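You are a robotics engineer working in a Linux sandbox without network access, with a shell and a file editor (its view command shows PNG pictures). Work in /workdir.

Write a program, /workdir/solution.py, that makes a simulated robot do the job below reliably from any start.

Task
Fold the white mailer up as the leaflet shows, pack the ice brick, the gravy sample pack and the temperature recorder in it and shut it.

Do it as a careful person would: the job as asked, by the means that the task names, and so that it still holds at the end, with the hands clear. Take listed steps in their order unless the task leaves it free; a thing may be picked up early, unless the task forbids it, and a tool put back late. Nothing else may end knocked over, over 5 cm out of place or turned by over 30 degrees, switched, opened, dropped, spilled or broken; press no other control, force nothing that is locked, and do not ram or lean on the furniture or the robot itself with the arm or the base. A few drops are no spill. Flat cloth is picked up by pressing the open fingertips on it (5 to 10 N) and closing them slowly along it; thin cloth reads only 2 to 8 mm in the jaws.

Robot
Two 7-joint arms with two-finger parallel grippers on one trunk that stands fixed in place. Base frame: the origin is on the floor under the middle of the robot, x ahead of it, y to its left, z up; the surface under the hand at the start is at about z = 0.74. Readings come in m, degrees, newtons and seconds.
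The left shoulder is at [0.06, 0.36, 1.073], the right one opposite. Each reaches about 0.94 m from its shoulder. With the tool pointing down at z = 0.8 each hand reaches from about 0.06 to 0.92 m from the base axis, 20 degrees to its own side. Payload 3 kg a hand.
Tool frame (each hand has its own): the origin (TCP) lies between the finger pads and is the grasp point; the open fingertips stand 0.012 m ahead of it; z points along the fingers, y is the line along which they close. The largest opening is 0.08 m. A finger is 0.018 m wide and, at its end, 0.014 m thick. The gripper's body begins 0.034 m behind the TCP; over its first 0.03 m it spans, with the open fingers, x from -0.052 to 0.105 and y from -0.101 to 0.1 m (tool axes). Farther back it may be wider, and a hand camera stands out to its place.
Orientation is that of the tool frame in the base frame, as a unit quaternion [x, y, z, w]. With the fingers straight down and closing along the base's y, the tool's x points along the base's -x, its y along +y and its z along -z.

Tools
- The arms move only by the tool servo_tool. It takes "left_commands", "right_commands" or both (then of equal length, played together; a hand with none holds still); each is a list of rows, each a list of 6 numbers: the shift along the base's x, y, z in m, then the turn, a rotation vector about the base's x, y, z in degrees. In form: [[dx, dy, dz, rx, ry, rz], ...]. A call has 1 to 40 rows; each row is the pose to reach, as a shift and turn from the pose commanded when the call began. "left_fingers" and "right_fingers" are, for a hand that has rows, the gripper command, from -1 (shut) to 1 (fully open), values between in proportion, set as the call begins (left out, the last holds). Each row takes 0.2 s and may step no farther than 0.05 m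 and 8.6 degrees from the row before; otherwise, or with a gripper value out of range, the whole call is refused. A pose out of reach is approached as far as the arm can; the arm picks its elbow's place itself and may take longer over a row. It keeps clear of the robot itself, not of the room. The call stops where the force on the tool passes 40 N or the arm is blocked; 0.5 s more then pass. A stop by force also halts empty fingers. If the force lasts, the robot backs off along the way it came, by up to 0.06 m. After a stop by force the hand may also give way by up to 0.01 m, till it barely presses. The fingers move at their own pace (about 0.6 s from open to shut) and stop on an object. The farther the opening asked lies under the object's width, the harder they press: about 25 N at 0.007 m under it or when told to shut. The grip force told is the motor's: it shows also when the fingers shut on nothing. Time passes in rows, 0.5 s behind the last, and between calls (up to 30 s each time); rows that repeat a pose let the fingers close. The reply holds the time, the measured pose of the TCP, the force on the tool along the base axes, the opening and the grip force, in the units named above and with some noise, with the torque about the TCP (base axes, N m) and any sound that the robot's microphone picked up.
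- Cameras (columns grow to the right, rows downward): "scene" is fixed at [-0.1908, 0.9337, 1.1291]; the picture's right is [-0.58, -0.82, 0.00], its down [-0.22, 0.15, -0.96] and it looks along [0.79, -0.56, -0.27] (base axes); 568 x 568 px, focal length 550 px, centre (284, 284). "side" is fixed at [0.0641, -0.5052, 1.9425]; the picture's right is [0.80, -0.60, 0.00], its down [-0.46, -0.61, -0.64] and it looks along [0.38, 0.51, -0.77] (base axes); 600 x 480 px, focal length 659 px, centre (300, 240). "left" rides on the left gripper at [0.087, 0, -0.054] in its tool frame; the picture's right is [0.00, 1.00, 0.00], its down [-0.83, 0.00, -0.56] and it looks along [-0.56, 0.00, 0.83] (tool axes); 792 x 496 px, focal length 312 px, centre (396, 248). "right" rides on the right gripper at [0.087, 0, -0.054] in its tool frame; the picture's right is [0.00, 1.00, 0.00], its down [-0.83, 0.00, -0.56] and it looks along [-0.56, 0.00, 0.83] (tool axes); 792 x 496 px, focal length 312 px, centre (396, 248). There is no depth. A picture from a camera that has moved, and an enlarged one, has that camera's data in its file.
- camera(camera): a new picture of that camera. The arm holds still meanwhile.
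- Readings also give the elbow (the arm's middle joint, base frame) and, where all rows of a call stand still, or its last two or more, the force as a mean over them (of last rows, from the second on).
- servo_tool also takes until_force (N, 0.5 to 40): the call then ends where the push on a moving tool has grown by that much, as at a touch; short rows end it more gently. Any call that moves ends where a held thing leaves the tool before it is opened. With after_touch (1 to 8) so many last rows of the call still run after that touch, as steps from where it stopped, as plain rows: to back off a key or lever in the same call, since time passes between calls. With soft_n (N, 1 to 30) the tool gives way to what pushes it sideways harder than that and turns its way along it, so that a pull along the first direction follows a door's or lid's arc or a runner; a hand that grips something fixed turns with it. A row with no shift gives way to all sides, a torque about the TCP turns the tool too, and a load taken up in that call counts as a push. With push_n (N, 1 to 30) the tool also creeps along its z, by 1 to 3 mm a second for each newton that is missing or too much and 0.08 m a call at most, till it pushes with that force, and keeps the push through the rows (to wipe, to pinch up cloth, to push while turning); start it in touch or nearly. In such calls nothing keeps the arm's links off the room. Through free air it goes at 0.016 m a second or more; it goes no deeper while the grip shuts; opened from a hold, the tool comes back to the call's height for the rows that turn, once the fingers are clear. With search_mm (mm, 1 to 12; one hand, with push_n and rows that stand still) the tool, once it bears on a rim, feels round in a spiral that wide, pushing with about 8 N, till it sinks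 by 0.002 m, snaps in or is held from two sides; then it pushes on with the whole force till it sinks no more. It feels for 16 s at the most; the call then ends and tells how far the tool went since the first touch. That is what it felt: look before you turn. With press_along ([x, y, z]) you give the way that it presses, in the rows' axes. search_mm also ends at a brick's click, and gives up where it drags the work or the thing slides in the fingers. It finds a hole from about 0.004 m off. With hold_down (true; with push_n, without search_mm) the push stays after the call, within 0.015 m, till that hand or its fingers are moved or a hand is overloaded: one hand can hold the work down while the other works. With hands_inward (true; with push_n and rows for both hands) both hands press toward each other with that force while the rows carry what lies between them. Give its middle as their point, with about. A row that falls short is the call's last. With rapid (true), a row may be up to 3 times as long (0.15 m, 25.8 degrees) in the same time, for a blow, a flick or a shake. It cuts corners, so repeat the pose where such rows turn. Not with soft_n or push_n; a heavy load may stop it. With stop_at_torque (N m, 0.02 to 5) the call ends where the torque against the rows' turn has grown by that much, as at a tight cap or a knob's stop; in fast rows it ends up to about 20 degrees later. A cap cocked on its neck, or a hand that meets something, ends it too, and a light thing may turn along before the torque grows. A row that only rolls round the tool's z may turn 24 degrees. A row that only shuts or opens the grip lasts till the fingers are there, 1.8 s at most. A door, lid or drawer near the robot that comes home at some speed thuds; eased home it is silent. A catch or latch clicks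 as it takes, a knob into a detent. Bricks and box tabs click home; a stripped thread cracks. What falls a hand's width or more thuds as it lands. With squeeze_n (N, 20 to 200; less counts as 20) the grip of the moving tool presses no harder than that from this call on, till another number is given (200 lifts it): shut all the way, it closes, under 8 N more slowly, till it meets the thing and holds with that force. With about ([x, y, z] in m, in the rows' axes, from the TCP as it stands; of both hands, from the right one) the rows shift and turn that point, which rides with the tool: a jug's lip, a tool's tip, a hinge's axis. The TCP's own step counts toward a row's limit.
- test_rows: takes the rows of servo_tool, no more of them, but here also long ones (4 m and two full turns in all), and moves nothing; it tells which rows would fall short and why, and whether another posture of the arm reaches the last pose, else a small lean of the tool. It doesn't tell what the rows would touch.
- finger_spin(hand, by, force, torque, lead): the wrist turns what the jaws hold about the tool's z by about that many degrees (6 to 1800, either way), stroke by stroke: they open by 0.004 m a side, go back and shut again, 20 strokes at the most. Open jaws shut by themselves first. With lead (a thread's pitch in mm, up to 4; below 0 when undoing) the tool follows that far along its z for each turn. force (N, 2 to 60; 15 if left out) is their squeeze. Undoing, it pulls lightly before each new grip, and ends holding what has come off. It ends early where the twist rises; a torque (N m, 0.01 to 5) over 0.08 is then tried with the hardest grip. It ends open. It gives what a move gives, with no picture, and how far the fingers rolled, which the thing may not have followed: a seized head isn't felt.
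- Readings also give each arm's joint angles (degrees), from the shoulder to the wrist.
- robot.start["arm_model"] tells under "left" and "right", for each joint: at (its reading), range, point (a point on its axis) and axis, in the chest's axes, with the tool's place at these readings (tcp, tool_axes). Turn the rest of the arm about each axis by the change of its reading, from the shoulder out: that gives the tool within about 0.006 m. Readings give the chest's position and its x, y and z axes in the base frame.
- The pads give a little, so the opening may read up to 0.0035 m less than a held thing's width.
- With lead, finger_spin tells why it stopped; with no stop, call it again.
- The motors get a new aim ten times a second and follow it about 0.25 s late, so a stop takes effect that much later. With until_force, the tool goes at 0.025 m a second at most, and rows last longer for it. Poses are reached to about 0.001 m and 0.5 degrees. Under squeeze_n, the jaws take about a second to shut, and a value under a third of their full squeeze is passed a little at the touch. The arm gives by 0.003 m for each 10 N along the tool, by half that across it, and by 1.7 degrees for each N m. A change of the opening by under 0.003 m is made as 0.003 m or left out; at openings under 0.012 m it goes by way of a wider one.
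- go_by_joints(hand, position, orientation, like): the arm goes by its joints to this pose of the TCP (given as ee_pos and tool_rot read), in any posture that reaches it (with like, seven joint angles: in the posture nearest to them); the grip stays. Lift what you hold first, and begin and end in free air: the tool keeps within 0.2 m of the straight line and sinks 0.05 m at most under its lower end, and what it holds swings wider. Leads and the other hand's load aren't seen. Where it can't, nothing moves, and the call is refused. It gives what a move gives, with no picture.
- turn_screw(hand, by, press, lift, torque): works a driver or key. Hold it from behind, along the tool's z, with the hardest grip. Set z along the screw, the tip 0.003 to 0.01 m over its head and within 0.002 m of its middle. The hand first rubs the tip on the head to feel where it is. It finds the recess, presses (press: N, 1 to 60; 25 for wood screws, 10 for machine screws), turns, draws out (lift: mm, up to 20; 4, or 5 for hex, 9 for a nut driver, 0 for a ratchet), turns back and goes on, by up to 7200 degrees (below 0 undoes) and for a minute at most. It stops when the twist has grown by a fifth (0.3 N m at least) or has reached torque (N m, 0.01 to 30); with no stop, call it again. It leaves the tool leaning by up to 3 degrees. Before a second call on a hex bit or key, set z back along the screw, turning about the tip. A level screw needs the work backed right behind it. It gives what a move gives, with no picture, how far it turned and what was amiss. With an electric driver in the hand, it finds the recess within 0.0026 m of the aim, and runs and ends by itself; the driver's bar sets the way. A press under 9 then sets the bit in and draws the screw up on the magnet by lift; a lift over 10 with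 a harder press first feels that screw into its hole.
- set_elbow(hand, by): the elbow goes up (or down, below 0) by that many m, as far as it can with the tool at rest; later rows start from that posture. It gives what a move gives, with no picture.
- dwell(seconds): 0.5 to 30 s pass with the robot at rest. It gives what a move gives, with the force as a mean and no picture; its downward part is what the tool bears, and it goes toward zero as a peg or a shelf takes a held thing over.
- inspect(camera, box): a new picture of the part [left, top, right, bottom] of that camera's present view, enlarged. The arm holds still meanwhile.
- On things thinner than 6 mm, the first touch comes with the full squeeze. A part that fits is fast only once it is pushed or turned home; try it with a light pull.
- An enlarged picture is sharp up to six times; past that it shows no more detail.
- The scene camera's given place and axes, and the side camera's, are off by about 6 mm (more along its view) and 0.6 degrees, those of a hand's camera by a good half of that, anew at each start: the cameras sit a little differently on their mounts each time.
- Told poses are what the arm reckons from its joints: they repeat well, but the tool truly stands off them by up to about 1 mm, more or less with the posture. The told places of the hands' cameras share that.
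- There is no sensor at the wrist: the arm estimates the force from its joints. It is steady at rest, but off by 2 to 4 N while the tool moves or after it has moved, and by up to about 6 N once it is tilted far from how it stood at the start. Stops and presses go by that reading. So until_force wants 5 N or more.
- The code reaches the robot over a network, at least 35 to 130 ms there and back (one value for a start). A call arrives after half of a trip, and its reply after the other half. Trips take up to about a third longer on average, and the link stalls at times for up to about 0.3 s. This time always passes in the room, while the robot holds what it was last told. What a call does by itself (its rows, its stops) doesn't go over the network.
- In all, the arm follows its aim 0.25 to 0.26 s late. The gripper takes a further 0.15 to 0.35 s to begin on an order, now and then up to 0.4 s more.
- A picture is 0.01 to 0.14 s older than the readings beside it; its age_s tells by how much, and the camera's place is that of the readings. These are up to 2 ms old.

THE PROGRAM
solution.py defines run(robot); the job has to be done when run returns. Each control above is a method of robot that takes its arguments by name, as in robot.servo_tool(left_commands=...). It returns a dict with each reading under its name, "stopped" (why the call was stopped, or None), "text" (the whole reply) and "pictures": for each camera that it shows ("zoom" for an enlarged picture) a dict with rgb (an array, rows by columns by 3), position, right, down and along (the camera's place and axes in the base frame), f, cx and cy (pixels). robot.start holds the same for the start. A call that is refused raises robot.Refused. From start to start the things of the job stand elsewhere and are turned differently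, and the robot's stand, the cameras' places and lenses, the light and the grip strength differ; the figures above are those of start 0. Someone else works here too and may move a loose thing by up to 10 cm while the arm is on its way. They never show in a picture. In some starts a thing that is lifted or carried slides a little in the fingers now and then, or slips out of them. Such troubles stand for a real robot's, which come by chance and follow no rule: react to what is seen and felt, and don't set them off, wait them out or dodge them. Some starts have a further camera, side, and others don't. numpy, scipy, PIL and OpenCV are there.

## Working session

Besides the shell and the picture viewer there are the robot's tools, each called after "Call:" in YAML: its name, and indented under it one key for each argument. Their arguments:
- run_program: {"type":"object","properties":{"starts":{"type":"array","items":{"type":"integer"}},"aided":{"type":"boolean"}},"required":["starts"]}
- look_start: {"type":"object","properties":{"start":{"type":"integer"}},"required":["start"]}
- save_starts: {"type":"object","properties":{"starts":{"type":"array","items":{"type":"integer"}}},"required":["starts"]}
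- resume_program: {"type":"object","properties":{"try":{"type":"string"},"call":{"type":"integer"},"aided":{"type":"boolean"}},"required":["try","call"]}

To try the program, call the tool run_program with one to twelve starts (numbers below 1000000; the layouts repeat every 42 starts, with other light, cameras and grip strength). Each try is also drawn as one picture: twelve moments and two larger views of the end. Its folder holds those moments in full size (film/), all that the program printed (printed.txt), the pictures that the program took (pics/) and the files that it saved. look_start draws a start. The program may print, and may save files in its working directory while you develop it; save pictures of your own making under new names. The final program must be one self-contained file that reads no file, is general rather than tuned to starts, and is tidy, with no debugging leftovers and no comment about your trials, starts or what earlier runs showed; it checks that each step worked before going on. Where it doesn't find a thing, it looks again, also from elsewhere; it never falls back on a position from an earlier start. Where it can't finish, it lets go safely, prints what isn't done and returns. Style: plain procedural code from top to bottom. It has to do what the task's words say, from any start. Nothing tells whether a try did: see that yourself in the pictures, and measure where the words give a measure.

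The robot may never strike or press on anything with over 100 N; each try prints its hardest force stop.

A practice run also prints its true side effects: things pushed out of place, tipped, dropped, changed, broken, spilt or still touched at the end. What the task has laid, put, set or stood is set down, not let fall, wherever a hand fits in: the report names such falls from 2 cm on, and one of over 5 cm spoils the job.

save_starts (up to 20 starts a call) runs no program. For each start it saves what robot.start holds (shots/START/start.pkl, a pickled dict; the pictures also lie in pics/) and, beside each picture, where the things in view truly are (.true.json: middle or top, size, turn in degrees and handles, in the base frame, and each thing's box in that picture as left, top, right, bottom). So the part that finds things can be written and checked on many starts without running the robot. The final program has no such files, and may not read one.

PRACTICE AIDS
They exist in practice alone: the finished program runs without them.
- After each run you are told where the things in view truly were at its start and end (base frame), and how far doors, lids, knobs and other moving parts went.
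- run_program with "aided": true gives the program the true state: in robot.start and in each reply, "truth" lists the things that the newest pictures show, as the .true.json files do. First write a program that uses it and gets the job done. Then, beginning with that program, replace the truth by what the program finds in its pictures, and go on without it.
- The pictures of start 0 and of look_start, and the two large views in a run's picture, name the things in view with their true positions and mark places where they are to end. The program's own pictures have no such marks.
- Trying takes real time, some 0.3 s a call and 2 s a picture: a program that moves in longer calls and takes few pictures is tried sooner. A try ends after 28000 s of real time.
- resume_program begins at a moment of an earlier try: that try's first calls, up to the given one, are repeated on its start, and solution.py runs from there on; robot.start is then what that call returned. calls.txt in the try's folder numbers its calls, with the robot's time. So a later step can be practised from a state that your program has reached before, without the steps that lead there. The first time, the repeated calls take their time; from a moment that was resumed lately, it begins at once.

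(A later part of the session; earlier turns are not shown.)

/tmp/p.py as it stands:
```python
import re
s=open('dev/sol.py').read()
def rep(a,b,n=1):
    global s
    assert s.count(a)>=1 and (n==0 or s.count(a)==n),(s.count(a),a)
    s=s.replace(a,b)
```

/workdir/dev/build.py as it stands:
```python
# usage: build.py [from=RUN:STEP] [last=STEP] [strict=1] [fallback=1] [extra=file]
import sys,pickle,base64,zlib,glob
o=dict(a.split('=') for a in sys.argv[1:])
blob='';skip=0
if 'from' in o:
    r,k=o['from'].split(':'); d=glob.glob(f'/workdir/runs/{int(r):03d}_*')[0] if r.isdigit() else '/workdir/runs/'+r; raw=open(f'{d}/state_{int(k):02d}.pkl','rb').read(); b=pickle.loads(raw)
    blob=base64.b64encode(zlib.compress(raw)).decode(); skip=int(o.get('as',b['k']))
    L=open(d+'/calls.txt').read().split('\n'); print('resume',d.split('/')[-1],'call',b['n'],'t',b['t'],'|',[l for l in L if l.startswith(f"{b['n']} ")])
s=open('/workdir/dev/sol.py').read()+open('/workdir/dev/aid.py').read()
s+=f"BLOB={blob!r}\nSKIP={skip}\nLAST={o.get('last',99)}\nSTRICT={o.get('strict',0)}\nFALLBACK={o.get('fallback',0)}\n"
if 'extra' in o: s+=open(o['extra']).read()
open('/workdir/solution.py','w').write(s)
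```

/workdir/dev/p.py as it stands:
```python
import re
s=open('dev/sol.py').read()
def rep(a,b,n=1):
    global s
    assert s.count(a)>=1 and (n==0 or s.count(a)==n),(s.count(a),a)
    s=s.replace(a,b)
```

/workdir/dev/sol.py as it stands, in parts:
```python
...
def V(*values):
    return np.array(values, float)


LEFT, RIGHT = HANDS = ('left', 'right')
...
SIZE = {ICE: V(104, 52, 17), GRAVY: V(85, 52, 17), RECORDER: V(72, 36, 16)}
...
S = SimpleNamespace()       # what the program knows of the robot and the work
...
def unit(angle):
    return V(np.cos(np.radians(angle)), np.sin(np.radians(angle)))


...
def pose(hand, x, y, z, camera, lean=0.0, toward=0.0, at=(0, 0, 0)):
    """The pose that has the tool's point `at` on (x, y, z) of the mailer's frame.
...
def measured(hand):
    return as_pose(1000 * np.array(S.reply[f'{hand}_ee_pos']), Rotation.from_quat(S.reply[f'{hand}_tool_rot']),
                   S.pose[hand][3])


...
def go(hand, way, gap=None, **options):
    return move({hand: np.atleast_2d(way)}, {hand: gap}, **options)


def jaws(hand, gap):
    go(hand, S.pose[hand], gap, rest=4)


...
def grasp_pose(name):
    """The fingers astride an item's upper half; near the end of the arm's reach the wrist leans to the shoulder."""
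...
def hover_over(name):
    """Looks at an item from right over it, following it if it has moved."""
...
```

```bash
cd /workdir; grep "^X\|^I\|STOP\|Trace\|Error\|Setback" runs/109_start90/log.txt | sed 's/ j\[[^]]*\]//; s/STOP.*force on the tool/STOP/' | cut -c1-110 | head -44
```

```text
I temperature recorder [ 556.6 -250.4  180.2] err[-0.4 -0.4  0.2]
I ice brick [ 707.1 -250.5  180. ] err[-1.9  0.5  0. ]
X staged ice brick i[ 565. -214.  760.] y34.0 t14 g[ 407. -250.  748.] y0.0 t0 t[ 556. -250.  748.] y0.0 t0
I ice brick [ 568.7 -218.1   37.8] err[ 3.7 -4.1  3.8]
I ice brick [ 567.  -211.2   31.6] err[ 2.   2.8 -2.4]
 #83 155s servo pick:856<drop:1804 r8 m[318.8 -355.8 27.5] F[0.9 -0.1 2.1] g80.0/0 STOP changed by as much as 
I ice brick [ 568.6 -212.9   32.7] err[ 1.6  1.1 -1.3]
 #87 160s servo pick:856<drop:1804 r8 m[319.7 -355.2 27.8] F[1.2 -1.1 1.9] g61.0/0 STOP changed by as much as 
I ice brick [ 568.4 -209.8   30.9] err[ 1.4  1.2 -1.1]
 #93 170s servo pick:856<drop:1804 r8 m[317.8 -353.7 27.5] F[0.8 -1.2 1.5] g61.0/0 STOP changed by as much as 
I ice brick [ 569.5 -210.2   30.9] err[ 1.5  0.8 -1.1]
 #99 178s servo pick:856<drop:1804 r8 m[319.3 -353.1 27.8] F[1.3 0.6 1.1] g61.0/0 STOP changed by as much as w
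I ice brick [ 570.9 -208.3   30.4] err[ 1.9  0.7 -0.6]
 #105 187s servo pick:856<drop:1804 r8 m[318.4 -351. 27.5] F[1. -1.7 3.8] g61.0/0 STOP changed by as much as w
I ice brick [ 572.  -207.6   30.3] err[ 2.   0.4 -0.7]
 #111 196s servo pick:856<drop:1804 r8 m[318.4 -349.7 27.5] F[0.9 -0.5 1.1] g61.0/0 STOP changed by as much as
X FAIL there is no room to take the ice brick
WITHDRAW Setback('there is no room to take the ice brick')
Traceback (most recent call last):
<run_path>.Setback: there is no room to take the ice brick
```

```bash
cd /workdir; ls -la solution.py dev/sol.py dev/sol_106.py; diff dev/sol_106.py dev/sol.py; wc -l dev/sol.py; ls runs | tail -5
```

```text
-rw-r--r-- 1 agent agent 72880 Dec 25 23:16 dev/sol.py
-rw-r--r-- 1 agent agent 72408 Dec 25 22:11 dev/sol_106.py
-rw-r--r-- 1 agent agent 83364 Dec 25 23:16 solution.py
840,841c840,841
< def pick(name):
<     """Takes an item across its width and lifts it just over the others."""
---
> def hover_over(name):
>     """Looks at an item from right over it, following it if it has moved."""
848,851c848,863
<     q = grasp_pose(name)
<     go(RIGHT, q + V(0, 0, 22, 0, 0, 0), step=20)
<     if not go(RIGHT, q, step=4, until_force=12):
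<         raise Setback(f'the fingers met something over the {name}')
---
> 
> 
> def pick(name):
>     """Takes an item across its width and lifts it just over the others."""
>     for gap in [80] + [SIZE[name][1] + 9] * 5:
>         hover_over(name)
>         q = grasp_pose(name)
>         go(RIGHT, q + V(0, 0, 32, 0, 0, 0), gap, step=20)
>         if go(RIGHT, q, step=4, until_force=12):
>             break
>         print(f'The fingers met something over the {name}.')
>         if gap < 80:        # a finger that stands on a neighbour drags it away as the jaws open
>             go(RIGHT, S.pose[RIGHT] + V(0, 0, -3, 0, 0, 0), step=1.5, rest=1)
>             jaws(RIGHT, 80)
>     else:
>         raise Setback(f'there is no room to take the {name}')
1643 dev/sol.py
106_start156
106_start164
107_start90
108_start90
109_start90
```

```bash
cd /workdir; cp dev/sol.py solution.py; sed -n 740,1010p dev/sol.py
```

```text
    distance = np.linalg.norm(V(*fit.x[:2], TABLE) - view.position)
    return fit.x, np.sqrt(np.mean(fit.fun ** 2)) * distance / view.focal


def fit_item(view, name):
    """Where an item lies on the table in a picture, or None."""
    telling, whole = item_colours(view, name)
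    rows, columns = np.nonzero(whole)
    pixels = np.c_[columns, rows].astype(float)
    if name == GRAVY:
        for shift in ((0, 0), (3, 3), (-3, 3), (3, -3), (-3, -3)):
            pixels = pixels[first_hits(view, pixels + shift, S.place, S.folds)[0] < 0]
        whole = np.zeros_like(whole)
        whole[pixels[:, 1].astype(int), pixels[:, 0].astype(int)] = True
    whole = cv2.morphologyEx(cv2.morphologyEx(whole.astype(np.uint8), cv2.MORPH_CLOSE, np.ones((3, 3))),
                             cv2.MORPH_OPEN, np.ones((3, 3)))
    labels = cv2.connectedComponents(whole)[1]
    best, least = None, 5.0
    for label in 1 + np.flatnonzero(np.bincount(labels.ravel())[1:] > 150):
        told = telling[labels == label].sum() >= 8
        if told or name == GRAVY:       # label down, the gravy pack is plain white and known by its shape alone
            item, misfit = fit_outline(view, np.argwhere(labels == label)[:, ::-1], SIZE[name])
            misfit += 0 if told else 2.5
            if misfit < least and 200 < item[0] < 1000 and abs(item[1]) < 550:
                best, least = item, misfit
    return best


def find_item(name, first=None):
    """Looks for an item from a first pose, then from higher up, then over the whole table."""
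    S.items.pop(name, None)
    for q in ([] if first is None else [first, raised(first, 300)]) + OVERVIEWS:
        go(RIGHT, [raised(S.pose[RIGHT], q[2] - TABLE), raised(q, S.pose[RIGHT][2] - TABLE), q], 80, rest=1)
        item = fit_item(take_picture(RIGHT), name)
        if item is not None:
            S.items[name] = item
            return q is first
    raise Setback(f'the {name} is not to be found')


def measure_table(view):
    """Finds the table's front and right edges and the near corner of the leaflet's stand."""
    xs, ys = np.arange(200, 900, 4), np.arange(-560, 560, 4)
    pixels = project(view, table_grid(xs, ys))
    white = sample(view.white, pixels)
    brown = np.abs(white) < 0.11
    S.table_corner = V(xs[np.argmax(brown[:, (ys > -270) & (ys < -60)].mean(1) > 0.6)],
                       ys[np.argmax(brown[(xs > 420) & (xs < 700)].mean(0) > 0.6)])
    card = first_hits(view, pixels.reshape(-1, 2), S.place, S.folds)[0].reshape(white.shape) >= 0
    foreign = (white > 0.15) & ~cv2.dilate(card.astype(np.uint8), np.ones((7, 7))).astype(bool) & (xs[:, None] > 560) & (ys > 150)
    rows, columns = np.nonzero(cv2.morphologyEx(foreign.astype(np.uint8), cv2.MORPH_OPEN, np.ones((4, 4))))
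    S.leaflet = V(xs[rows.min()], ys[columns.min()]) - 8 if len(rows) else V(xs[-1], ys[-1])


def survey():
    """Finds the blank, the items, the table's edges and the leaflet, and calibrates the cameras on the blank."""
    for overview in OVERVIEWS:
        move({LEFT: [HOME[LEFT]], RIGHT: [overview]}, {LEFT: 80, RIGHT: 80}, rest=1)
        views = [take_picture(RIGHT)]
        if fit_mailer(views[0], 310, 180):
            break
    else:
        raise Setback('the mailer is not to be found')
    S.place[2] = wrap(S.place[2])
    measure_table(views[0])
    for hand in (LEFT, RIGHT):
        y = max(S.place[1] + 50, 130) if hand == LEFT else min(S.place[1] - 50, 150)
        for q in (V(max(S.place[0] - 110, 400), y, TABLE + 300, 0, 0, 0), above(hand)):
            visit(hand, q)
            views.append(take_picture(hand))
        go_home(LEFT)
    if not calibrate(views):
        raise Setback('the pictures of the blank disagree')
    S.items = {name: item for name in SIZE if (item := fit_item(views[0], name)) is not None}
    return True


# ---------------------------------------------------------------- handling the items

def item_corners(name, item):
    return item[:2] + turned([(x, y) for x in (-0.5, 0.5) for y in (-0.5, 0.5)] * SIZE[name][:2], item[2])


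def grasp_pose(name):
    """The fingers astride an item's upper half; near the end of the arm's reach the wrist leans to the shoulder."""
    yaw = wrap(2 * S.items[name][2], 60) / 2
    x, y = S.items[name][:2] - OFF_CENTRE * unit(yaw)
    inward = SHOULDER[RIGHT] - (x, y)
    lean = np.clip((np.linalg.norm(inward) - 770) / 4, 0, 25) * V(-inward[1], inward[0]) / np.linalg.norm(inward)
    q = V(x, y, TABLE + SIZE[name][2] - 9 + 0.35 * np.linalg.norm(lean), yaw, *lean)
    q[:3] -= rotation(q).apply([0, 0, TIP])
    return q


def check_held(name):
    if abs(opening(RIGHT) - SIZE[name][1]) > 5:
        S.job[RIGHT] = None
        raise Setback(f'the {name} is not in the fingers')


def hover_over(name):
    """Looks at an item from right over it, following it if it has moved."""
    if name not in S.items:
        find_item(name)
    for _ in range(4):
        hover = grasp_pose(name) + V(0, 0, 75, 0, 0, 0)
        if find_item(name, hover) and np.linalg.norm(grasp_pose(name)[:2] - hover[:2]) < 20:
            break


def pick(name):
    """Takes an item across its width and lifts it just over the others."""
    for gap in [80] + [SIZE[name][1] + 9] * 5:
        hover_over(name)
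        q = grasp_pose(name)
        go(RIGHT, q + V(0, 0, 32, 0, 0, 0), gap, step=20)
        if go(RIGHT, q, step=4, until_force=12):
            break
        print(f'The fingers met something over the {name}.')
        if gap < 80:        # a finger that stands on a neighbour drags it away as the jaws open
            go(RIGHT, S.pose[RIGHT] + V(0, 0, -3, 0, 0, 0), step=1.5, rest=1)
            jaws(RIGHT, 80)
    else:
        raise Setback(f'there is no room to take the {name}')
    jaws(RIGHT, SIZE[name][1] - 8)
    S.job[RIGHT] = name
    del S.items[name]
    check_held(name)
    go(RIGHT, q + V(0, 0, 28, 0, 0, 0), step=12)
    check_held(name)


def set_down():
    """Lowers the held item onto the table beside the mailer, and lets go of it."""
    name, q = S.job[RIGHT], S.pose[RIGHT]
    check_held(name)
    if q[2] > TABLE + 60 or (S.locked and (np.abs(in_mailer(q)) < 130).all()):
        q = pose(RIGHT, -20, -240, 112, 180)
        go(RIGHT, [raised(S.pose[RIGHT], 112), q, q + offset(0, 0, -65)], step=20)
    go(RIGHT, V(*q[:2], TABLE + SIZE[name][2] - 9 + TIP, *q[3:]), step=4, until_force=7)
    check_held(name)
    jaws(RIGHT, min(SIZE[name][1] + 12, 80))
    S.job[RIGHT], S.items[name] = None, V(*(q[:2] + OFF_CENTRE * unit(q[3])), q[3])
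    go(RIGHT, S.pose[RIGHT] + V(0, 0, 70, 0, 0, 0), step=20)


def work_edge():
    """The y up to which the blank and the hands sweep the table."""
    places = route(S.place, off_leaflet(CREASE_PLACE)) + route(off_leaflet(CREASE_PLACE), push_place())
    return min(-205, min(rim_points(place, S.folds)[0][:, 1].min() for place in places) - 15)


def in_the_way(name, edge):
    return item_corners(name, S.items[name])[:, 1].max() > edge or grasp_pose(name)[4:].any()


def move_aside(name, edge):
    """Lays an item, lengthwise, on a free spot near the table's right edge."""
    y = max(S.table_corner[1] + 40, edge - 45)
    xs = np.arange(max(S.table_corner[0] + 75, 380), 790, 10)
    if S.job[RIGHT] != name:
        pick(name)
    room = [min([135] + [np.linalg.norm(item[:2] - (x, y)) for item in S.items.values()]) for x in xs]
    x = xs[np.argmax(room - 0.01 * xs)]
    # The item rolls upright between the pads, but keeps the hand's lean about the line along which they close.
    pitch = turned(S.pose[RIGHT][4:], -S.pose[RIGHT][3])[1]
    go(RIGHT, V(x, y, S.pose[RIGHT][2], 0, 0, pitch), step=30)
    set_down()
    S.aside.add(name)
    return True


def clear_table():
    edge = work_edge()
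    go_home(LEFT)
    for name in SIZE:
        if name not in S.items:
            find_item(name)
    for name in sorted(SIZE, key=lambda n: S.items[n][1]):
        if name not in S.aside and in_the_way(name, edge):
            achieve(move_aside, None, name, edge)
    return True


def pack(name):
    """Brings an item over the right wall and lowers it along the lid, as deep as the hand goes in."""
    x, y = BERTH[name][:2] - (OFF_CENTRE, 0)
    if name not in S.items:
        with suppress(Setback):
            find_item(name)
    if name not in S.items or in_mailer(S.items[name])[1] > -228:       # by the wall the hand has no room
        stand_tray(min(S.place[1] + 110, 250))
    pick(name)
    if S.pose[RIGHT][4:].any():
        move_aside(name, -205)
        pick(name)
    go(RIGHT, pose(RIGHT, x - 24, -290, S.pose[RIGHT][2] - TABLE, 180), step=30)
    check_held(name)
    go(RIGHT, [pose(RIGHT, x + dx, b, 112, 180) for dx, b in ((-24, -275), (-24, -165), (-4, -125), (-4, y))], step=30)
    check_held(name)
    go(RIGHT, pose(RIGHT, x, y, 106, 180), step=8)
    depth = max(39, BERTH[name][2] + SIZE[name][2] - 9 + TIP + 1)
    for _ in range(3):
        if go(RIGHT, pose(RIGHT, x, y, depth, 180), step=5, until_force=8):
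            break
    if S.pose[RIGHT][2] + 9 - TIP > TABLE + WALL - 4:
        raise Setback(f'the {name} does not go in')
    if name == ICE:         # only against the back wall does it leave room for the tuck flap
        go(RIGHT, S.pose[RIGHT] + offset(5, 0), step=1.5, rest=2)
    check_held(name)
    jaws(RIGHT, SIZE[name][1] + 9)
    S.job[RIGHT] = None
    S.berthed.add(name)
    go(RIGHT, [S.pose[RIGHT] + offset(-5, 0, 5), raised(S.pose[RIGHT] + offset(-15, 0), 130)], step=20)
    go(RIGHT, pose(RIGHT, -20, -275, 150, 180))


def is_packed(name):
    """Whether the item's colour shows inside the walls, and none of it over them. The gravy pack may lie label down."""
    view = look(RIGHT, pose(RIGHT, -15, -20, 290, -90))
    rows, columns = np.nonzero(item_colours(view, name)[0])
    points = np.abs(turned(on_level(view, np.c_[columns, rows], BERTH[name][2] + SIZE[name][2]) - S.place[:2], -S.place[2]))
    inside, near = (points < (62, 92)).all(1).sum(), (points < (90, 110)).all(1).sum()
    return inside > 0.9 * near if near > 150 else name == GRAVY and name in S.berthed


# ---------------------------------------------------------------- holding and moving the mailer

def front_grip(hand, fold=88.0, flip=0.0, lift=0.7, push=0.0):
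    """The pose of the hand that pinches the front wall, with that wall folded and the floor flipped up about the back crease."""
    dx, y, height, twist = S.grip
    direction = 180 - flip - fold
    x, z = V(HALF_FLOOR, HALF_CARD) + (2 * HALF_FLOOR - push) * unit(180 - flip) + height * unit(direction)
    return pose(hand, x + dx, y, z + lift, 90 * SIGN[hand] + twist, 90 - direction, 0)


def update_grip(hand):
    """Notes how the mailer, as last seen, sits in the hand."""
    miss = S.pose[hand] - front_grip(hand)
    S.grip = S.grip + V(*turned(miss[:2], -S.place[2]), 0, wrap(miss[3]))


def pinches_card(hand):
    return 1.2 < opening(hand) < 5


def pinch_front(hand):
    """Takes the front wall near the hand's own end of it, from the other hand if that has it, and stands it upright."""
    other, k = OTHER[hand], SIGN[hand]
    taking_over = S.job[other] == 'front'
    if not taking_over:
        look(hand)
    fold = 88 if taking_over else np.clip(S.folds['front'] + 16, 60, 88)
    # A wall that leans more than the hand is caught farther from its crease.
    grip, S.grip = S.grip, V(0, FRONT_GRIP * k, 58.5 - 0.28 * (fold - S.folds['front']), 0)
    q = front_grip(hand, fold, lift=0)
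    inward = offset(0, -16 * k * taking_over)       # takes the camera down inside a raised side wall
    over = q + V(*rotation(q).apply([0, 0, -45]), 0, 0, 0) + inward
    if taking_over:
        go(hand, raised(over, 200) + offset(-20, 90 * k))
    travel(hand, over, 40 if taking_over else 80, 130 if taking_over else 170)
    go(hand, [q + inward, q], step=12)
    jaws(hand, 0)
    if not pinches_card(hand):
        S.grip = grip
        raise Setback('the fingers missed the front wall')
    S.job[hand] = 'front'
    S.grip[2] += measured(hand)[2] - q[2]
    if taking_over:
        release_front(other)
        go_home(other)
```

```bash
cd /workdir; cat dev/x_pile.py; grep -n "def achieve" -A32 dev/sol.py; sed -n '/^def run/,$p' dev/sol.py; cat runs/106_start128/printed.txt | tail -40
```

```text
_b2 = begin
def begin(robot):
    _b2(robot); S.reply = robot.start; S.pose = {h: measured(h) for h in HANDS}
    if SKIP > 10: look(RIGHT)
_fm2 = fit_mailer
def fit_mailer(view, *a):
    ok = _fm2(view, *a)
    if SKIP > 10 and D.truth and ICE in D.truth:
        t = D.truth[ICE]; place, f = true_state(); c = 1000 * np.array(t['centre'])
        if place is not None: log('X ice', turned(c[:2] - place[:2], -place[2]), round(wrap(2 * (t['yaw'] - place[2])) / 2, 1))
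    return ok
def tr(tag):
    go(RIGHT, raised(S.pose[RIGHT], 200)); S.robot.camera(camera='scene'); a = dict(D.truth); S.robot.camera(camera=RIGHT); a.update(D.truth)
    log('X', tag, *[f"{n[0]}{1000 * np.array(a[n]['centre'])} y{a[n]['yaw']} t{a[n]['tilt']}" for n in SIZE if n in a])
def drop(name, on, dx, dy, dyaw, z):
    hover_over(on); base = S.items[on].copy(); base[2] = wrap(2 * base[2]) / 2
    pick(name); yaw = base[2] + dyaw
    c = base[:2] + turned((dx, dy), base[2]) - OFF_CENTRE * unit(yaw)
    q = V(*c, S.pose[RIGHT][2], yaw, 0, 0); go(RIGHT, q, step=25); go(RIGHT, q - V(0, 0, z, 0, 0, 0), step=5)
    jaws(RIGHT, SIZE[name][1] + 6); S.job[RIGHT] = None; go(RIGHT, q + V(0, 0, 70, 0, 0, 0))
    tr('staged ' + name)
    try:
        pick(name); log('X held', opening(RIGHT))
        move_aside(name, -205); tr('aside')
    except Setback as e:
        log('X FAIL', e); withdraw(); raise
def run(robot):
    try:
        begin(robot); S.items = {ICE: V(709, -251, 0), GRAVY: V(407, -250, 0), RECORDER: V(557, -250, 0)}
        drop(ICE, RECORDER, 8, 34, 35, 10)
        drop(GRAVY, RECORDER, 2, 28, 35, 10)
    except Exception: log(traceback.format_exc())
1593:def achieve(act, check, *arguments):
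1594-    """Does a step till its check passes, five times at the most. A step without a check tells by itself."""
1595-    for _ in range(5):
1596-        for part in (act, check):
1597-            try:
1598-                if part and part(*arguments):
1599-                    return
1600-            except Setback as setback:
1601-                print(f'Setback: {setback}')
1602-                withdraw()
1603-    raise Failure('five attempts failed')
1604-
1605-
1606-def begin(robot):
1607-    vars(S).update(
1608-        robot=robot, reply=robot.start, pose=dict(HOME), job=dict.fromkeys(HANDS), clicks=0,
1609-        mount={hand: np.zeros(6) for hand in HANDS}, brown={}, leaflet=None, table_corner=None, items={}, aside=set(),
1610-        place=V(520, 160, 0), folds=dict.fromkeys(PANELS, 0.0), unsure=set(), grip=None, locked=set(), bound=set(),
1611-        easing=[V(0, 0, 30)], out_of_reach=set(), front_tried=False, back_pushes=0, berthed=set(), lid_gap=np.inf)
1612-    S.pose = {hand: measured(hand) for hand in HANDS}
1613-
1614-
1615-def job_steps():
1616-    steps = [('finding the things', survey, None),
1617-             ('making room', clear_table, None),
1618-             ('the front wall', raise_front, front_is_up),
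1619-             ('the back crease', crease_back, back_is_creased),
1620-             ('the back wall', fold_back, back_is_up)]
1621-    steps += [(f'the {hand} ears', fold_ears, ears_are_in, hand) for hand in (RIGHT, LEFT)]
1622-    steps += [(f'the {hand} outer wall', raise_side, side_is_up, hand) for hand in (LEFT, RIGHT)]
1623-    steps += [(f'the {hand} inner wall', roll_side, side_is_locked, hand) for hand in (RIGHT, LEFT)]
1624-    steps += [('standing the tray for packing', stand_tray, None)]
1625-    steps += [(f'packing the {name}', pack, is_packed, name) for name in SIZE]
def run(robot):
    begin(robot)
    steps = job_steps()
    try:
        while steps:
            achieve(*steps[0][1:])
            steps.pop(0)
        print('The mailer is folded, packed and shut.')
    except (Failure, robot.Refused) as reason:
        print(f'Stopped: {reason}. Not done: {", ".join(step[0] for step in steps)}.')
    withdraw()
Setback: stopped in row 6 (right hand): the held thing left the tool; the commanded pose is now the measured one
Setback: the fingers met something over the ice brick
Setback: the fingers met something over the ice brick
Setback: the fingers met something over the ice brick
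Setback: the fingers met something over the ice brick
Stopped: five attempts failed. Not done: packing the ice brick, packing the gravy sample pack, packing the temperature recorder, settling the contents, the tuck flap, the right wing, the left wing, shutting the lid.
```

```bash
cd /workdir; grep -n "^SIZE\|^BERTH\|^TIP\|^OFF_CENTRE\|^WALL" -A1 dev/sol.py | head -20; grep -n "^def go(" -A26 dev/sol.py; grep -n "^def jaws" -A10 dev/sol.py; grep -n "^def withdraw" -A28 dev/sol.py; grep "^X\|^I\| X \| I " runs/109_start90/log.txt | tail -30; grep -n "^def turned" -A6 dev/sol.py; grep -n "^def unit" -A4 dev/sol.py
```

```text
30:TIP = 12.6                  # from the TCP to the fingertips
31-HOME = {hand: V(470, 420 * k, TABLE + 300, -90 * k, 0, 0) for hand, k in SIGN.items()}
--
40:WALL = 69.0                 # height of the walls
41-LID = 114.8
--
52:SIZE = {ICE: V(104, 52, 17), GRAVY: V(85, 52, 17), RECORDER: V(72, 36, 16)}
53:BERTH = {ICE: V(4, 28, 3), GRAVY: V(3, -28, 3), RECORDER: V(3, 0, 20)}
54:OFF_CENTRE = 8.0            # an item is gripped this far toward its front end, which keeps the hand off the lid
55-
314:def go(hand, way, gap=None, **options):
315-    return move({hand: np.atleast_2d(way)}, {hand: gap}, **options)
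316-
317-
318-def jaws(hand, gap):
319-    go(hand, S.pose[hand], gap, rest=4)
320-
321-
322-def raised(q, height):
323-    return V(q[0], q[1], max(q[2], TABLE + height), *q[3:])
324-
325-
326-def travel(hand, q, gap=None, height=150.0, **options):
327-    """Goes up to a safe height, across, and down onto q, the last part slowly."""
328-    height = max(height, S.pose[hand][2] - TABLE, q[2] - TABLE)
329-    near = raised(q, min(height, q[2] - TABLE + 25))
330-    way = [raised(S.pose[hand], height), raised(q, height)] + [near + (q - near) * t for t in (0, 0.4, 0.7, 0.9, 1)]
331-    go(hand, way, gap, **options)
332-
333-
334-def visit(hand, q, gap=None):
335-    """Rises, drawing in a stretched arm, then goes straight to a pose in free air."""
336-    if np.abs(q - S.pose[hand]).max() > 0.1 or (gap is not None and abs(gap - opening(hand)) > 3):
337-        up = raised(S.pose[hand], q[2] - TABLE)
338-        wrist = up[:2] - rotation(up).apply([0, 0, 210])[:2] - SHOULDER[hand]
339-        up[:2] -= wrist * max(0, 1 - 730 / np.linalg.norm(wrist))
340-        try:
318:def jaws(hand, gap):
319-    go(hand, S.pose[hand], gap, rest=4)
320-
321-
322-def raised(q, height):
323-    return V(q[0], q[1], max(q[2], TABLE + height), *q[3:])
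324-
325-
326-def travel(hand, q, gap=None, height=150.0, **options):
327-    """Goes up to a safe height, across, and down onto q, the last part slowly."""
328-    height = max(height, S.pose[hand][2] - TABLE, q[2] - TABLE)
422:def withdraw():
423-    """Lets go of everything, backs both hands away along their fingers and takes them home."""
424-    for hand in sorted(HANDS, key=lambda h: S.job[h] is not None):
425-        for _ in range(3):
426-            try:
427-                if S.job[hand] in SIZE:
428-                    set_down()
429-                elif S.job[hand] == 'press':
430-                    unpress(hand)
431-                elif S.job[hand] == 'front':
432-                    release_front(hand)
433-                elif S.job[hand] == 'side':
434-                    release_side(hand)
435-                else:
436-                    jaws(hand, 40 if 1.5 < opening(hand) < 40 else None)
437-                    back = rotation(S.pose[hand]).apply([0, 0, -1]) * np.clip(TABLE + 290 - S.pose[hand][2], 0, 90)
438-                    with suppress(OutOfReach):
439-                        go(hand, S.pose[hand] + V(*back, 0, 0, 0), step=15)
440-                go_home(hand)
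441-                break
442-            except Setback:
443-                S.job[hand] = None
444-
445-
446-# ---------------------------------------------------------------- pictures
447-
448-def camera_frame(view):
449-    """The place and the axes of a picture's camera, corrected by how it was found to sit on its mount."""
450-    mount = S.mount[view.hand]
I temperature recorder [ 556.6 -250.4  180.2] err[-0.4 -0.4  0.2]
I ice brick [ 707.1 -250.5  180. ] err[-1.9  0.5  0. ]
X staged ice brick i[ 565. -214.  760.] y34.0 t14 g[ 407. -250.  748.] y0.0 t0 t[ 556. -250.  748.] y0.0 t0
I ice brick [ 568.7 -218.1   37.8] err[ 3.7 -4.1  3.8]
I ice brick [ 567.  -211.2   31.6] err[ 2.   2.8 -2.4]
I ice brick [ 568.6 -212.9   32.7] err[ 1.6  1.1 -1.3]
I ice brick [ 568.4 -209.8   30.9] err[ 1.4  1.2 -1.1]
I ice brick [ 569.5 -210.2   30.9] err[ 1.5  0.8 -1.1]
I ice brick [ 570.9 -208.3   30.4] err[ 1.9  0.7 -0.6]
I ice brick [ 572.  -207.6   30.3] err[ 2.   0.4 -0.7]
X FAIL there is no room to take the ice brick
141:def turned(xy, angle):
142-    c, s = unit(angle)
143-    return np.asarray(xy, float) @ [[c, s], [-s, c]]
144-
145-
146-def wrap(angle, middle=0.0):
147-    return (angle - middle + 180) % 360 - 180 + middle
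137:def unit(angle):
138-    return V(np.cos(np.radians(angle)), np.sin(np.radians(angle)))
139-
140-
141-def turned(xy, angle):
```

```bash
cd /workdir; cp dev/sol.py dev/sol_109.py; python3 - <<'EOF'
exec(open('/workdir/dev/p.py').read())
rep('''def pick(name):
    """Takes an item across its width and lifts it just over the others."""
    for gap in [80] + [SIZE[name][1] + 9] * 5:
        hover_over(name)
        q = grasp_pose(name)
        go(RIGHT, q + V(0, 0, 32, 0, 0, 0), gap, step=20)
        if go(RIGHT, q, step=4, until_force=12):
            break
        print(f'The fingers met something over the {name}.')
        if gap < 80:        # a finger that stands on a neighbour drags it away as the jaws open
            go(RIGHT, S.pose[RIGHT] + V(0, 0, -3, 0, 0, 0), step=1.5, rest=1)
            jaws(RIGHT, 80)
    else:
''', '''def shove_off(name):
    """Pushes an item off the neighbour that props it up, with the finger that has landed on that neighbour."""
    q = S.pose[RIGHT]
    z, across = measured(RIGHT)[2] + 3, unit(q[3] + 90)
    neighbours = [item[:2] - q[:2] for other, item in S.items.items() if other != name]
    if neighbours:
        end = np.maximum(q[:2] - 32 * across * np.sign(min(neighbours, key=np.linalg.norm) @ across), S.table_corner + 35)
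        go(RIGHT, [V(*q[:2], z, *q[3:]), V(*end, z, *q[3:])], step=5, rest=1)


def drag_neighbour():
    """Drags away what a finger has landed on, by opening the jaws."""
    go(RIGHT, S.pose[RIGHT] + V(0, 0, -3, 0, 0, 0), step=1.5, rest=1)
    jaws(RIGHT, 80)


def pick(name):
    """Takes an item across its width and lifts it just over the others."""
    for attempt in range(7):
        hover_over(name)
        q = grasp_pose(name)
        go(RIGHT, q + V(0, 0, 32, 0, 0, 0), SIZE[name][1] + 9 if attempt else 80, step=20)
        if go(RIGHT, q, step=4, until_force=12):
            break
        print(f'The fingers met something over the {name}.')
        if attempt % 3 == 1:
            shove_off(name)
        elif attempt:
            drag_neighbour()
    else:
''')
open('/workdir/dev/sol.py','w').write(s)
EOF
python3 dev/build.py from=101_start90:2 extra=dev/x_pile.py; grep -n "^def move" -A48 dev/sol.py
```

```text
resume 101_start90 call 62 t 124.5 | ['62 124.5 s camera']
285:def move(ways, gaps=None, step=40.0, turn=8.0, rest=0, **options):
286-    """Takes the hands through their lists of poses. Returns False where a touch that was asked for ended the move."""
287-    steps = {hand: poses + poses[-1:] * rest for hand, poses in in_steps(ways, step, turn).items()}
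288-    fingers = {f'{hand}_fingers': gap / 40 - 1 for hand, gap in (gaps or {}).items() if gap is not None}
289-    while any(steps.values()):
290-        rows = {f'{hand}_commands': rows_for(hand, poses[:40]) for hand, poses in steps.items()}
291-        note(S.robot.servo_tool(**rows, **fingers, **options))
292-        stopped = S.reply['stopped']
293-        if stopped:
294-            for hand in HANDS if 'limit' in stopped else steps:
295-                S.pose[hand] = measured(hand)
296-            if 'held thing' in stopped and not S.job[LEFT if 'left hand' in stopped else RIGHT]:
297-                row = int(re.search(r'row (\d+)', stopped)[1])
298-                steps = in_steps({hand: poses[row - 1:] for hand, poses in steps.items()}, step, turn)
299-                continue
300-            if 'until_force' in options and 'limit' not in stopped:
301-                return False
302-            raise Setback(stopped)
303-        for hand, poses in steps.items():
304-            S.pose[hand], steps[hand] = poses[:40][-1], poses[40:]
305-        for hand in steps:
306-            if f'{hand} hand out of reach' in S.reply['text']:
307-                miss, S.pose[hand] = measured(hand) - S.pose[hand], measured(hand)
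308-                if np.linalg.norm(miss[:3]) > 6 or np.linalg.norm(miss[3:]) > 5:
309-                    raise OutOfReach(f'the {hand} hand cannot get there')
310-                steps = in_steps(steps, step, turn) if steps[hand] else steps
311-    return True
312-
313-
314-def go(hand, way, gap=None, **options):
315-    return move({hand: np.atleast_2d(way)}, {hand: gap}, **options)
316-
317-
318-def jaws(hand, gap):
319-    go(hand, S.pose[hand], gap, rest=4)
320-
321-
322-def raised(q, height):
323-    return V(q[0], q[1], max(q[2], TABLE + height), *q[3:])
324-
325-
326-def travel(hand, q, gap=None, height=150.0, **options):
327-    """Goes up to a safe height, across, and down onto q, the last part slowly."""
328-    height = max(height, S.pose[hand][2] - TABLE, q[2] - TABLE)
329-    near = raised(q, min(height, q[2] - TABLE + 25))
330-    way = [raised(S.pose[hand], height), raised(q, height)] + [near + (q - near) * t for t in (0, 0.4, 0.7, 0.9, 1)]
331-    go(hand, way, gap, **options)
332-
333-
--
913:def move_aside(name, edge):
914-    """Lays an item, lengthwise, on a free spot near the table's right edge."""
915-    y = max(S.table_corner[1] + 40, edge - 45)
916-    xs = np.arange(max(S.table_corner[0] + 75, 380), 790, 10)
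917-    if S.job[RIGHT] != name:
918-        pick(name)
919-    room = [min([135] + [np.linalg.norm(item[:2] - (x, y)) for item in S.items.values()]) for x in xs]
920-    x = xs[np.argmax(room - 0.01 * xs)]
921-    # The item rolls upright between the pads, but keeps the hand's lean about the line along which they close.
922-    pitch = turned(S.pose[RIGHT][4:], -S.pose[RIGHT][3])[1]
923-    go(RIGHT, V(x, y, S.pose[RIGHT][2], 0, 0, pitch), step=30)
924-    set_down()
925-    S.aside.add(name)
926-    return True
927-
928-
929-def clear_table():
930-    edge = work_edge()
931-    go_home(LEFT)
932-    for name in SIZE:
933-        if name not in S.items:
934-            find_item(name)
935-    for name in sorted(SIZE, key=lambda n: S.items[n][1]):
936-        if name not in S.aside and in_the_way(name, edge):
937-            achieve(move_aside, None, name, edge)
938-    return True
939-
940-
941-def pack(name):
942-    """Brings an item over the right wall and lowers it along the lid, as deep as the hand goes in."""
943-    x, y = BERTH[name][:2] - (OFF_CENTRE, 0)
944-    if name not in S.items:
945-        with suppress(Setback):
946-            find_item(name)
947-    if name not in S.items or in_mailer(S.items[name])[1] > -228:       # by the wall the hand has no room
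948-        stand_tray(min(S.place[1] + 110, 250))
949-    pick(name)
950-    if S.pose[RIGHT][4:].any():
951-        move_aside(name, -205)
952-        pick(name)
953-    go(RIGHT, pose(RIGHT, x - 24, -290, S.pose[RIGHT][2] - TABLE, 180), step=30)
954-    check_held(name)
955-    go(RIGHT, [pose(RIGHT, x + dx, b, 112, 180) for dx, b in ((-24, -275), (-24, -165), (-4, -125), (-4, y))], step=30)
956-    check_held(name)
957-    go(RIGHT, pose(RIGHT, x, y, 106, 180), step=8)
958-    depth = max(39, BERTH[name][2] + SIZE[name][2] - 9 + TIP + 1)
959-    for _ in range(3):
960-        if go(RIGHT, pose(RIGHT, x, y, depth, 180), step=5, until_force=8):
961-            break
```

Call:
resume_program:
  try: "101_start90"
  call: 62
  aided: true

```text
start 90: the program ran to its end; ended at 293 s after 117 calls; force stops 0; side effects: none; picture: runs/110_start90/film.png
truly, at the start (base frame, m): white mailer middle [0.548, 0.261, 0.741], turned -130.0 degrees; ice brick middle [0.489, -0.002, 0.748], turned 37.0 degrees; white mailer inside top [0.551, 0.258, 0.743], turned -130.0 degrees; gravy sample pack middle [0.466, -0.153, 0.748], turned 33.0 degrees; temperature recorder middle [0.707, -0.08, 0.748], turned 12.0 degrees; white mailer left front ear middle [0.556, 0.413, 0.741], turned to -0.0 degrees (shut 90.0, open 0.0); white mailer left outer wall middle [0.633, 0.363, 0.741], turned to -0.0 degrees (shut 90.0, open 0.0); white mailer front wall middle [0.476, 0.321, 0.741], turned to 0.0 degrees (shut 90.0, open 0.0); white mailer left wall top middle [0.658, 0.391, 0.741], turned to 0.0 degrees (shut 90.0, open 0.0); white mailer right inner wall middle [0.413, 0.102, 0.741], turned to 0.0 degrees (shut 90.0, open 0.0); white mailer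 right lid wing middle [0.617, 0.055, 0.741], turned to 0.0 degrees (shut 90.0, open 0.0); white mailer right back ear middle [0.54, 0.109, 0.741], turned to 0.0 degrees (shut 90.0, open 0.0); white mailer left inner wall middle [0.682, 0.42, 0.741], turned to 0.0 degrees (shut 90.0, open 0.0); white mailer left back ear middle [0.696, 0.294, 0.741], turned to 0.0 degrees (shut 90.0, open 0.0); white mailer right wall top middle [0.437, 0.13, 0.741], turned to 0.0 degrees (shut 90.0, open 0.0); white mailer back wall middle [0.619, 0.201, 0.741], turned to -0.0 degrees (shut 90.0, open 0.0)
truly, at the end (base frame, m): white mailer middle [0.549, 0.263, 0.742], turned -130.0 degrees; ice brick middle [0.708, -0.25, 0.748], turned 0.0 degrees; white mailer inside top [0.552, 0.261, 0.743], turned -130.0 degrees; gravy sample pack middle [0.407, -0.25, 0.748], turned 0.0 degrees; temperature recorder middle [0.571, -0.264, 0.748], turned 1.0 degrees; white mailer left front ear middle [0.557, 0.416, 0.742], turned to 0.0 degrees (shut 90.0, open 0.0); white mailer front wall middle [0.478, 0.324, 0.742], turned to 0.2 degrees (shut 90.0, open 0.0); white mailer left outer wall middle [0.635, 0.365, 0.742], turned to 0.0 degrees (shut 90.0, open 0.0); white mailer left wall top middle [0.659, 0.394, 0.742], turned to -0.0 degrees (shut 90.0, open 0.0); white mailer right front ear middle [0.4, 0.231, 0.742], turned to 0.0 degrees (shut 90.0, open 0.0); white mailer left inner wall middle [0.684, 0.422, 0.742], turned to -0.0 degrees (shut 90.0, open 0.0); white mailer right outer wall middle [0.463, 0.162, 0.742], turned to 0.0 degrees (shut 90.0, open 0.0); white mailer left back ear middle [0.698, 0.296, 0.742], turned to 0.0 degrees (shut 90.0, open 0.0); white mailer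 back wall middle [0.62, 0.203, 0.741], turned to 0.0 degrees (shut 90.0, open 0.0); white mailer right inner wall middle [0.414, 0.105, 0.742], turned to -0.0 degrees (shut 90.0, open 0.0); white mailer right wall top middle [0.438, 0.133, 0.742], turned to -0.0 degrees (shut 90.0, open 0.0)
truly, parts that move: white mailer left front ear turns from 90 (shut) to 0 (open) degrees: -0 at the start, -0 to -0 on the way, 0 at the end; white mailer left outer wall turns from 90 (shut) to 0 (open) degrees: -0 at the start, -0 to -0 on the way, 0 at the end; white mailer front wall turns from 90 (shut) to 0 (open) degrees: 0 at the start, 0 to 0.2 on the way, 0.2 at the end; white mailer left wall top turns from 90 (shut) to 0 (open) degrees: 0 at the start, 0 to 0 on the way, -0 at the end; white mailer right inner wall turns from 90 (shut) to 0 (open) degrees: 0 at the start, 0 to 0 on the way, -0 at the end; white mailer right lid wing turns from 90 (shut) to 0 (open) degrees: 0 at the start, 0 to 0 on the way, 0 at the end; white mailer right back ear turns from 90 (shut) to 0 (open) degrees: 0 at the start, 0 to 0 on the way, 0 at the end; white mailer left inner wall turns from 90 (shut) to 0 (open) degrees: 0 at the start, 0 to 0 on the way, -0 at the end
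The fingers met something over the ice brick.
The fingers met something over the ice brick.
The fingers met something over the ice brick.
The fingers met something over the ice brick.
The fingers met something over the gravy sample pack.
The fingers met something over the gravy sample pack.
The fingers met something over the gravy sample pack.
The fingers met something over the gravy sample pack.
The fingers met something over the gravy sample pack.
The fingers met something over the gravy sample pack.
```

```bash
cd /workdir; grep "^X\|^I" runs/110_start90/log.txt | tail -40
```

```text
I temperature recorder [ 556.6 -250.4  180.2] err[-0.4 -0.4  0.2]
I ice brick [ 707.1 -250.5  180. ] err[-1.9  0.5 -0. ]
X staged ice brick i[ 566. -214.  760.] y35.0 t14 g[ 407. -250.  748.] y0.0 t0 t[ 557. -250.  748.] y0.0 t0
I ice brick [ 569.6 -218.4   38.5] err[ 3.6 -4.4  3.5]
I ice brick [ 567.9 -211.7   32.7] err[ 1.9  2.3 -2.3]
I ice brick [ 569.2 -212.4   33.5] err[ 2.2  0.6 -0.5]
I ice brick [ 556.4 -188.1   20.2] err[-1.6 -0.1  0.2]
I ice brick [ 556.  -188.7   20.2] err[-2.  -0.7  0.2]
I ice brick [ 556.1 -188.9   20.1] err[-1.9 -0.9  0.1]
I ice brick [ 556.1 -188.9   20.2] err[-1.9 -0.9  0.2]
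X held 51.5
X aside i[ 708. -250.  748.] y0.0 t0 g[ 407. -250.  748.] y0.0 t0 t[ 562. -255.  748.] y-1.0 t0
I temperature recorder [ 561.9 -255.4  179.4] err[-0.1 -0.4  0.4]
I gravy sample pack [ 408.  -249.9    0.5] err[1.  0.1 0.5]
X staged gravy sample pack i[ 708. -250.  748.] y0.0 t0 g[ 564. -225.  761.] y33.0 t17 t[ 562. -256.  748.] y-1.0 t0
I gravy sample pack [ 570.7 -228.4   37.5] err[ 6.7 -3.4  4.5]
I gravy sample pack [ 566.9 -222.3   30. ] err[ 2.9  2.7 -3. ]
I gravy sample pack [ 567.9 -223.1   30.7] err[ 3.9  1.9 -1.3]
I gravy sample pack [ 555.7 -196.8   17.1] err[0.7 1.2 0.1]
I gravy sample pack [ 556.  -197.1   17.6] err[1.  0.9 0.6]
I gravy sample pack [ 555.6 -197.7   17.4] err[0.6 0.3 0.4]
I gravy sample pack [ 556.  -197.1   17.6] err[1.  0.9 0.6]
I gravy sample pack [ 555.6 -197.3   17.4] err[0.6 0.7 0.4]
I gravy sample pack [ 555.7 -197.5   17.7] err[0.7 0.5 0.7]
X held 51.1
X aside i[ 708. -250.  748.] y0.0 t0 g[ 407. -250.  748.] y0.0 t0 t[ 571. -264.  748.] y1.0 t0
```

```bash
cd /workdir; cp dev/sol.py solution.py; cp dev/sol.py dev/sol_111.py; python3 -m py_compile solution.py && echo ok; python3 -m pyflakes solution.py 2>&1 | head; grep -n "open(\|truth\|log(\|np.save\|imwrite\|pickle" solution.py | head
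```

```text
ok
python3.13: No module named pyflakes
715:    red, green, blue = np.moveaxis(np.log((cv2.GaussianBlur(view.rgb, (0, 0), 0.8) + 8) / (S.brown[view.hand] + 8)), -1, 0)
```

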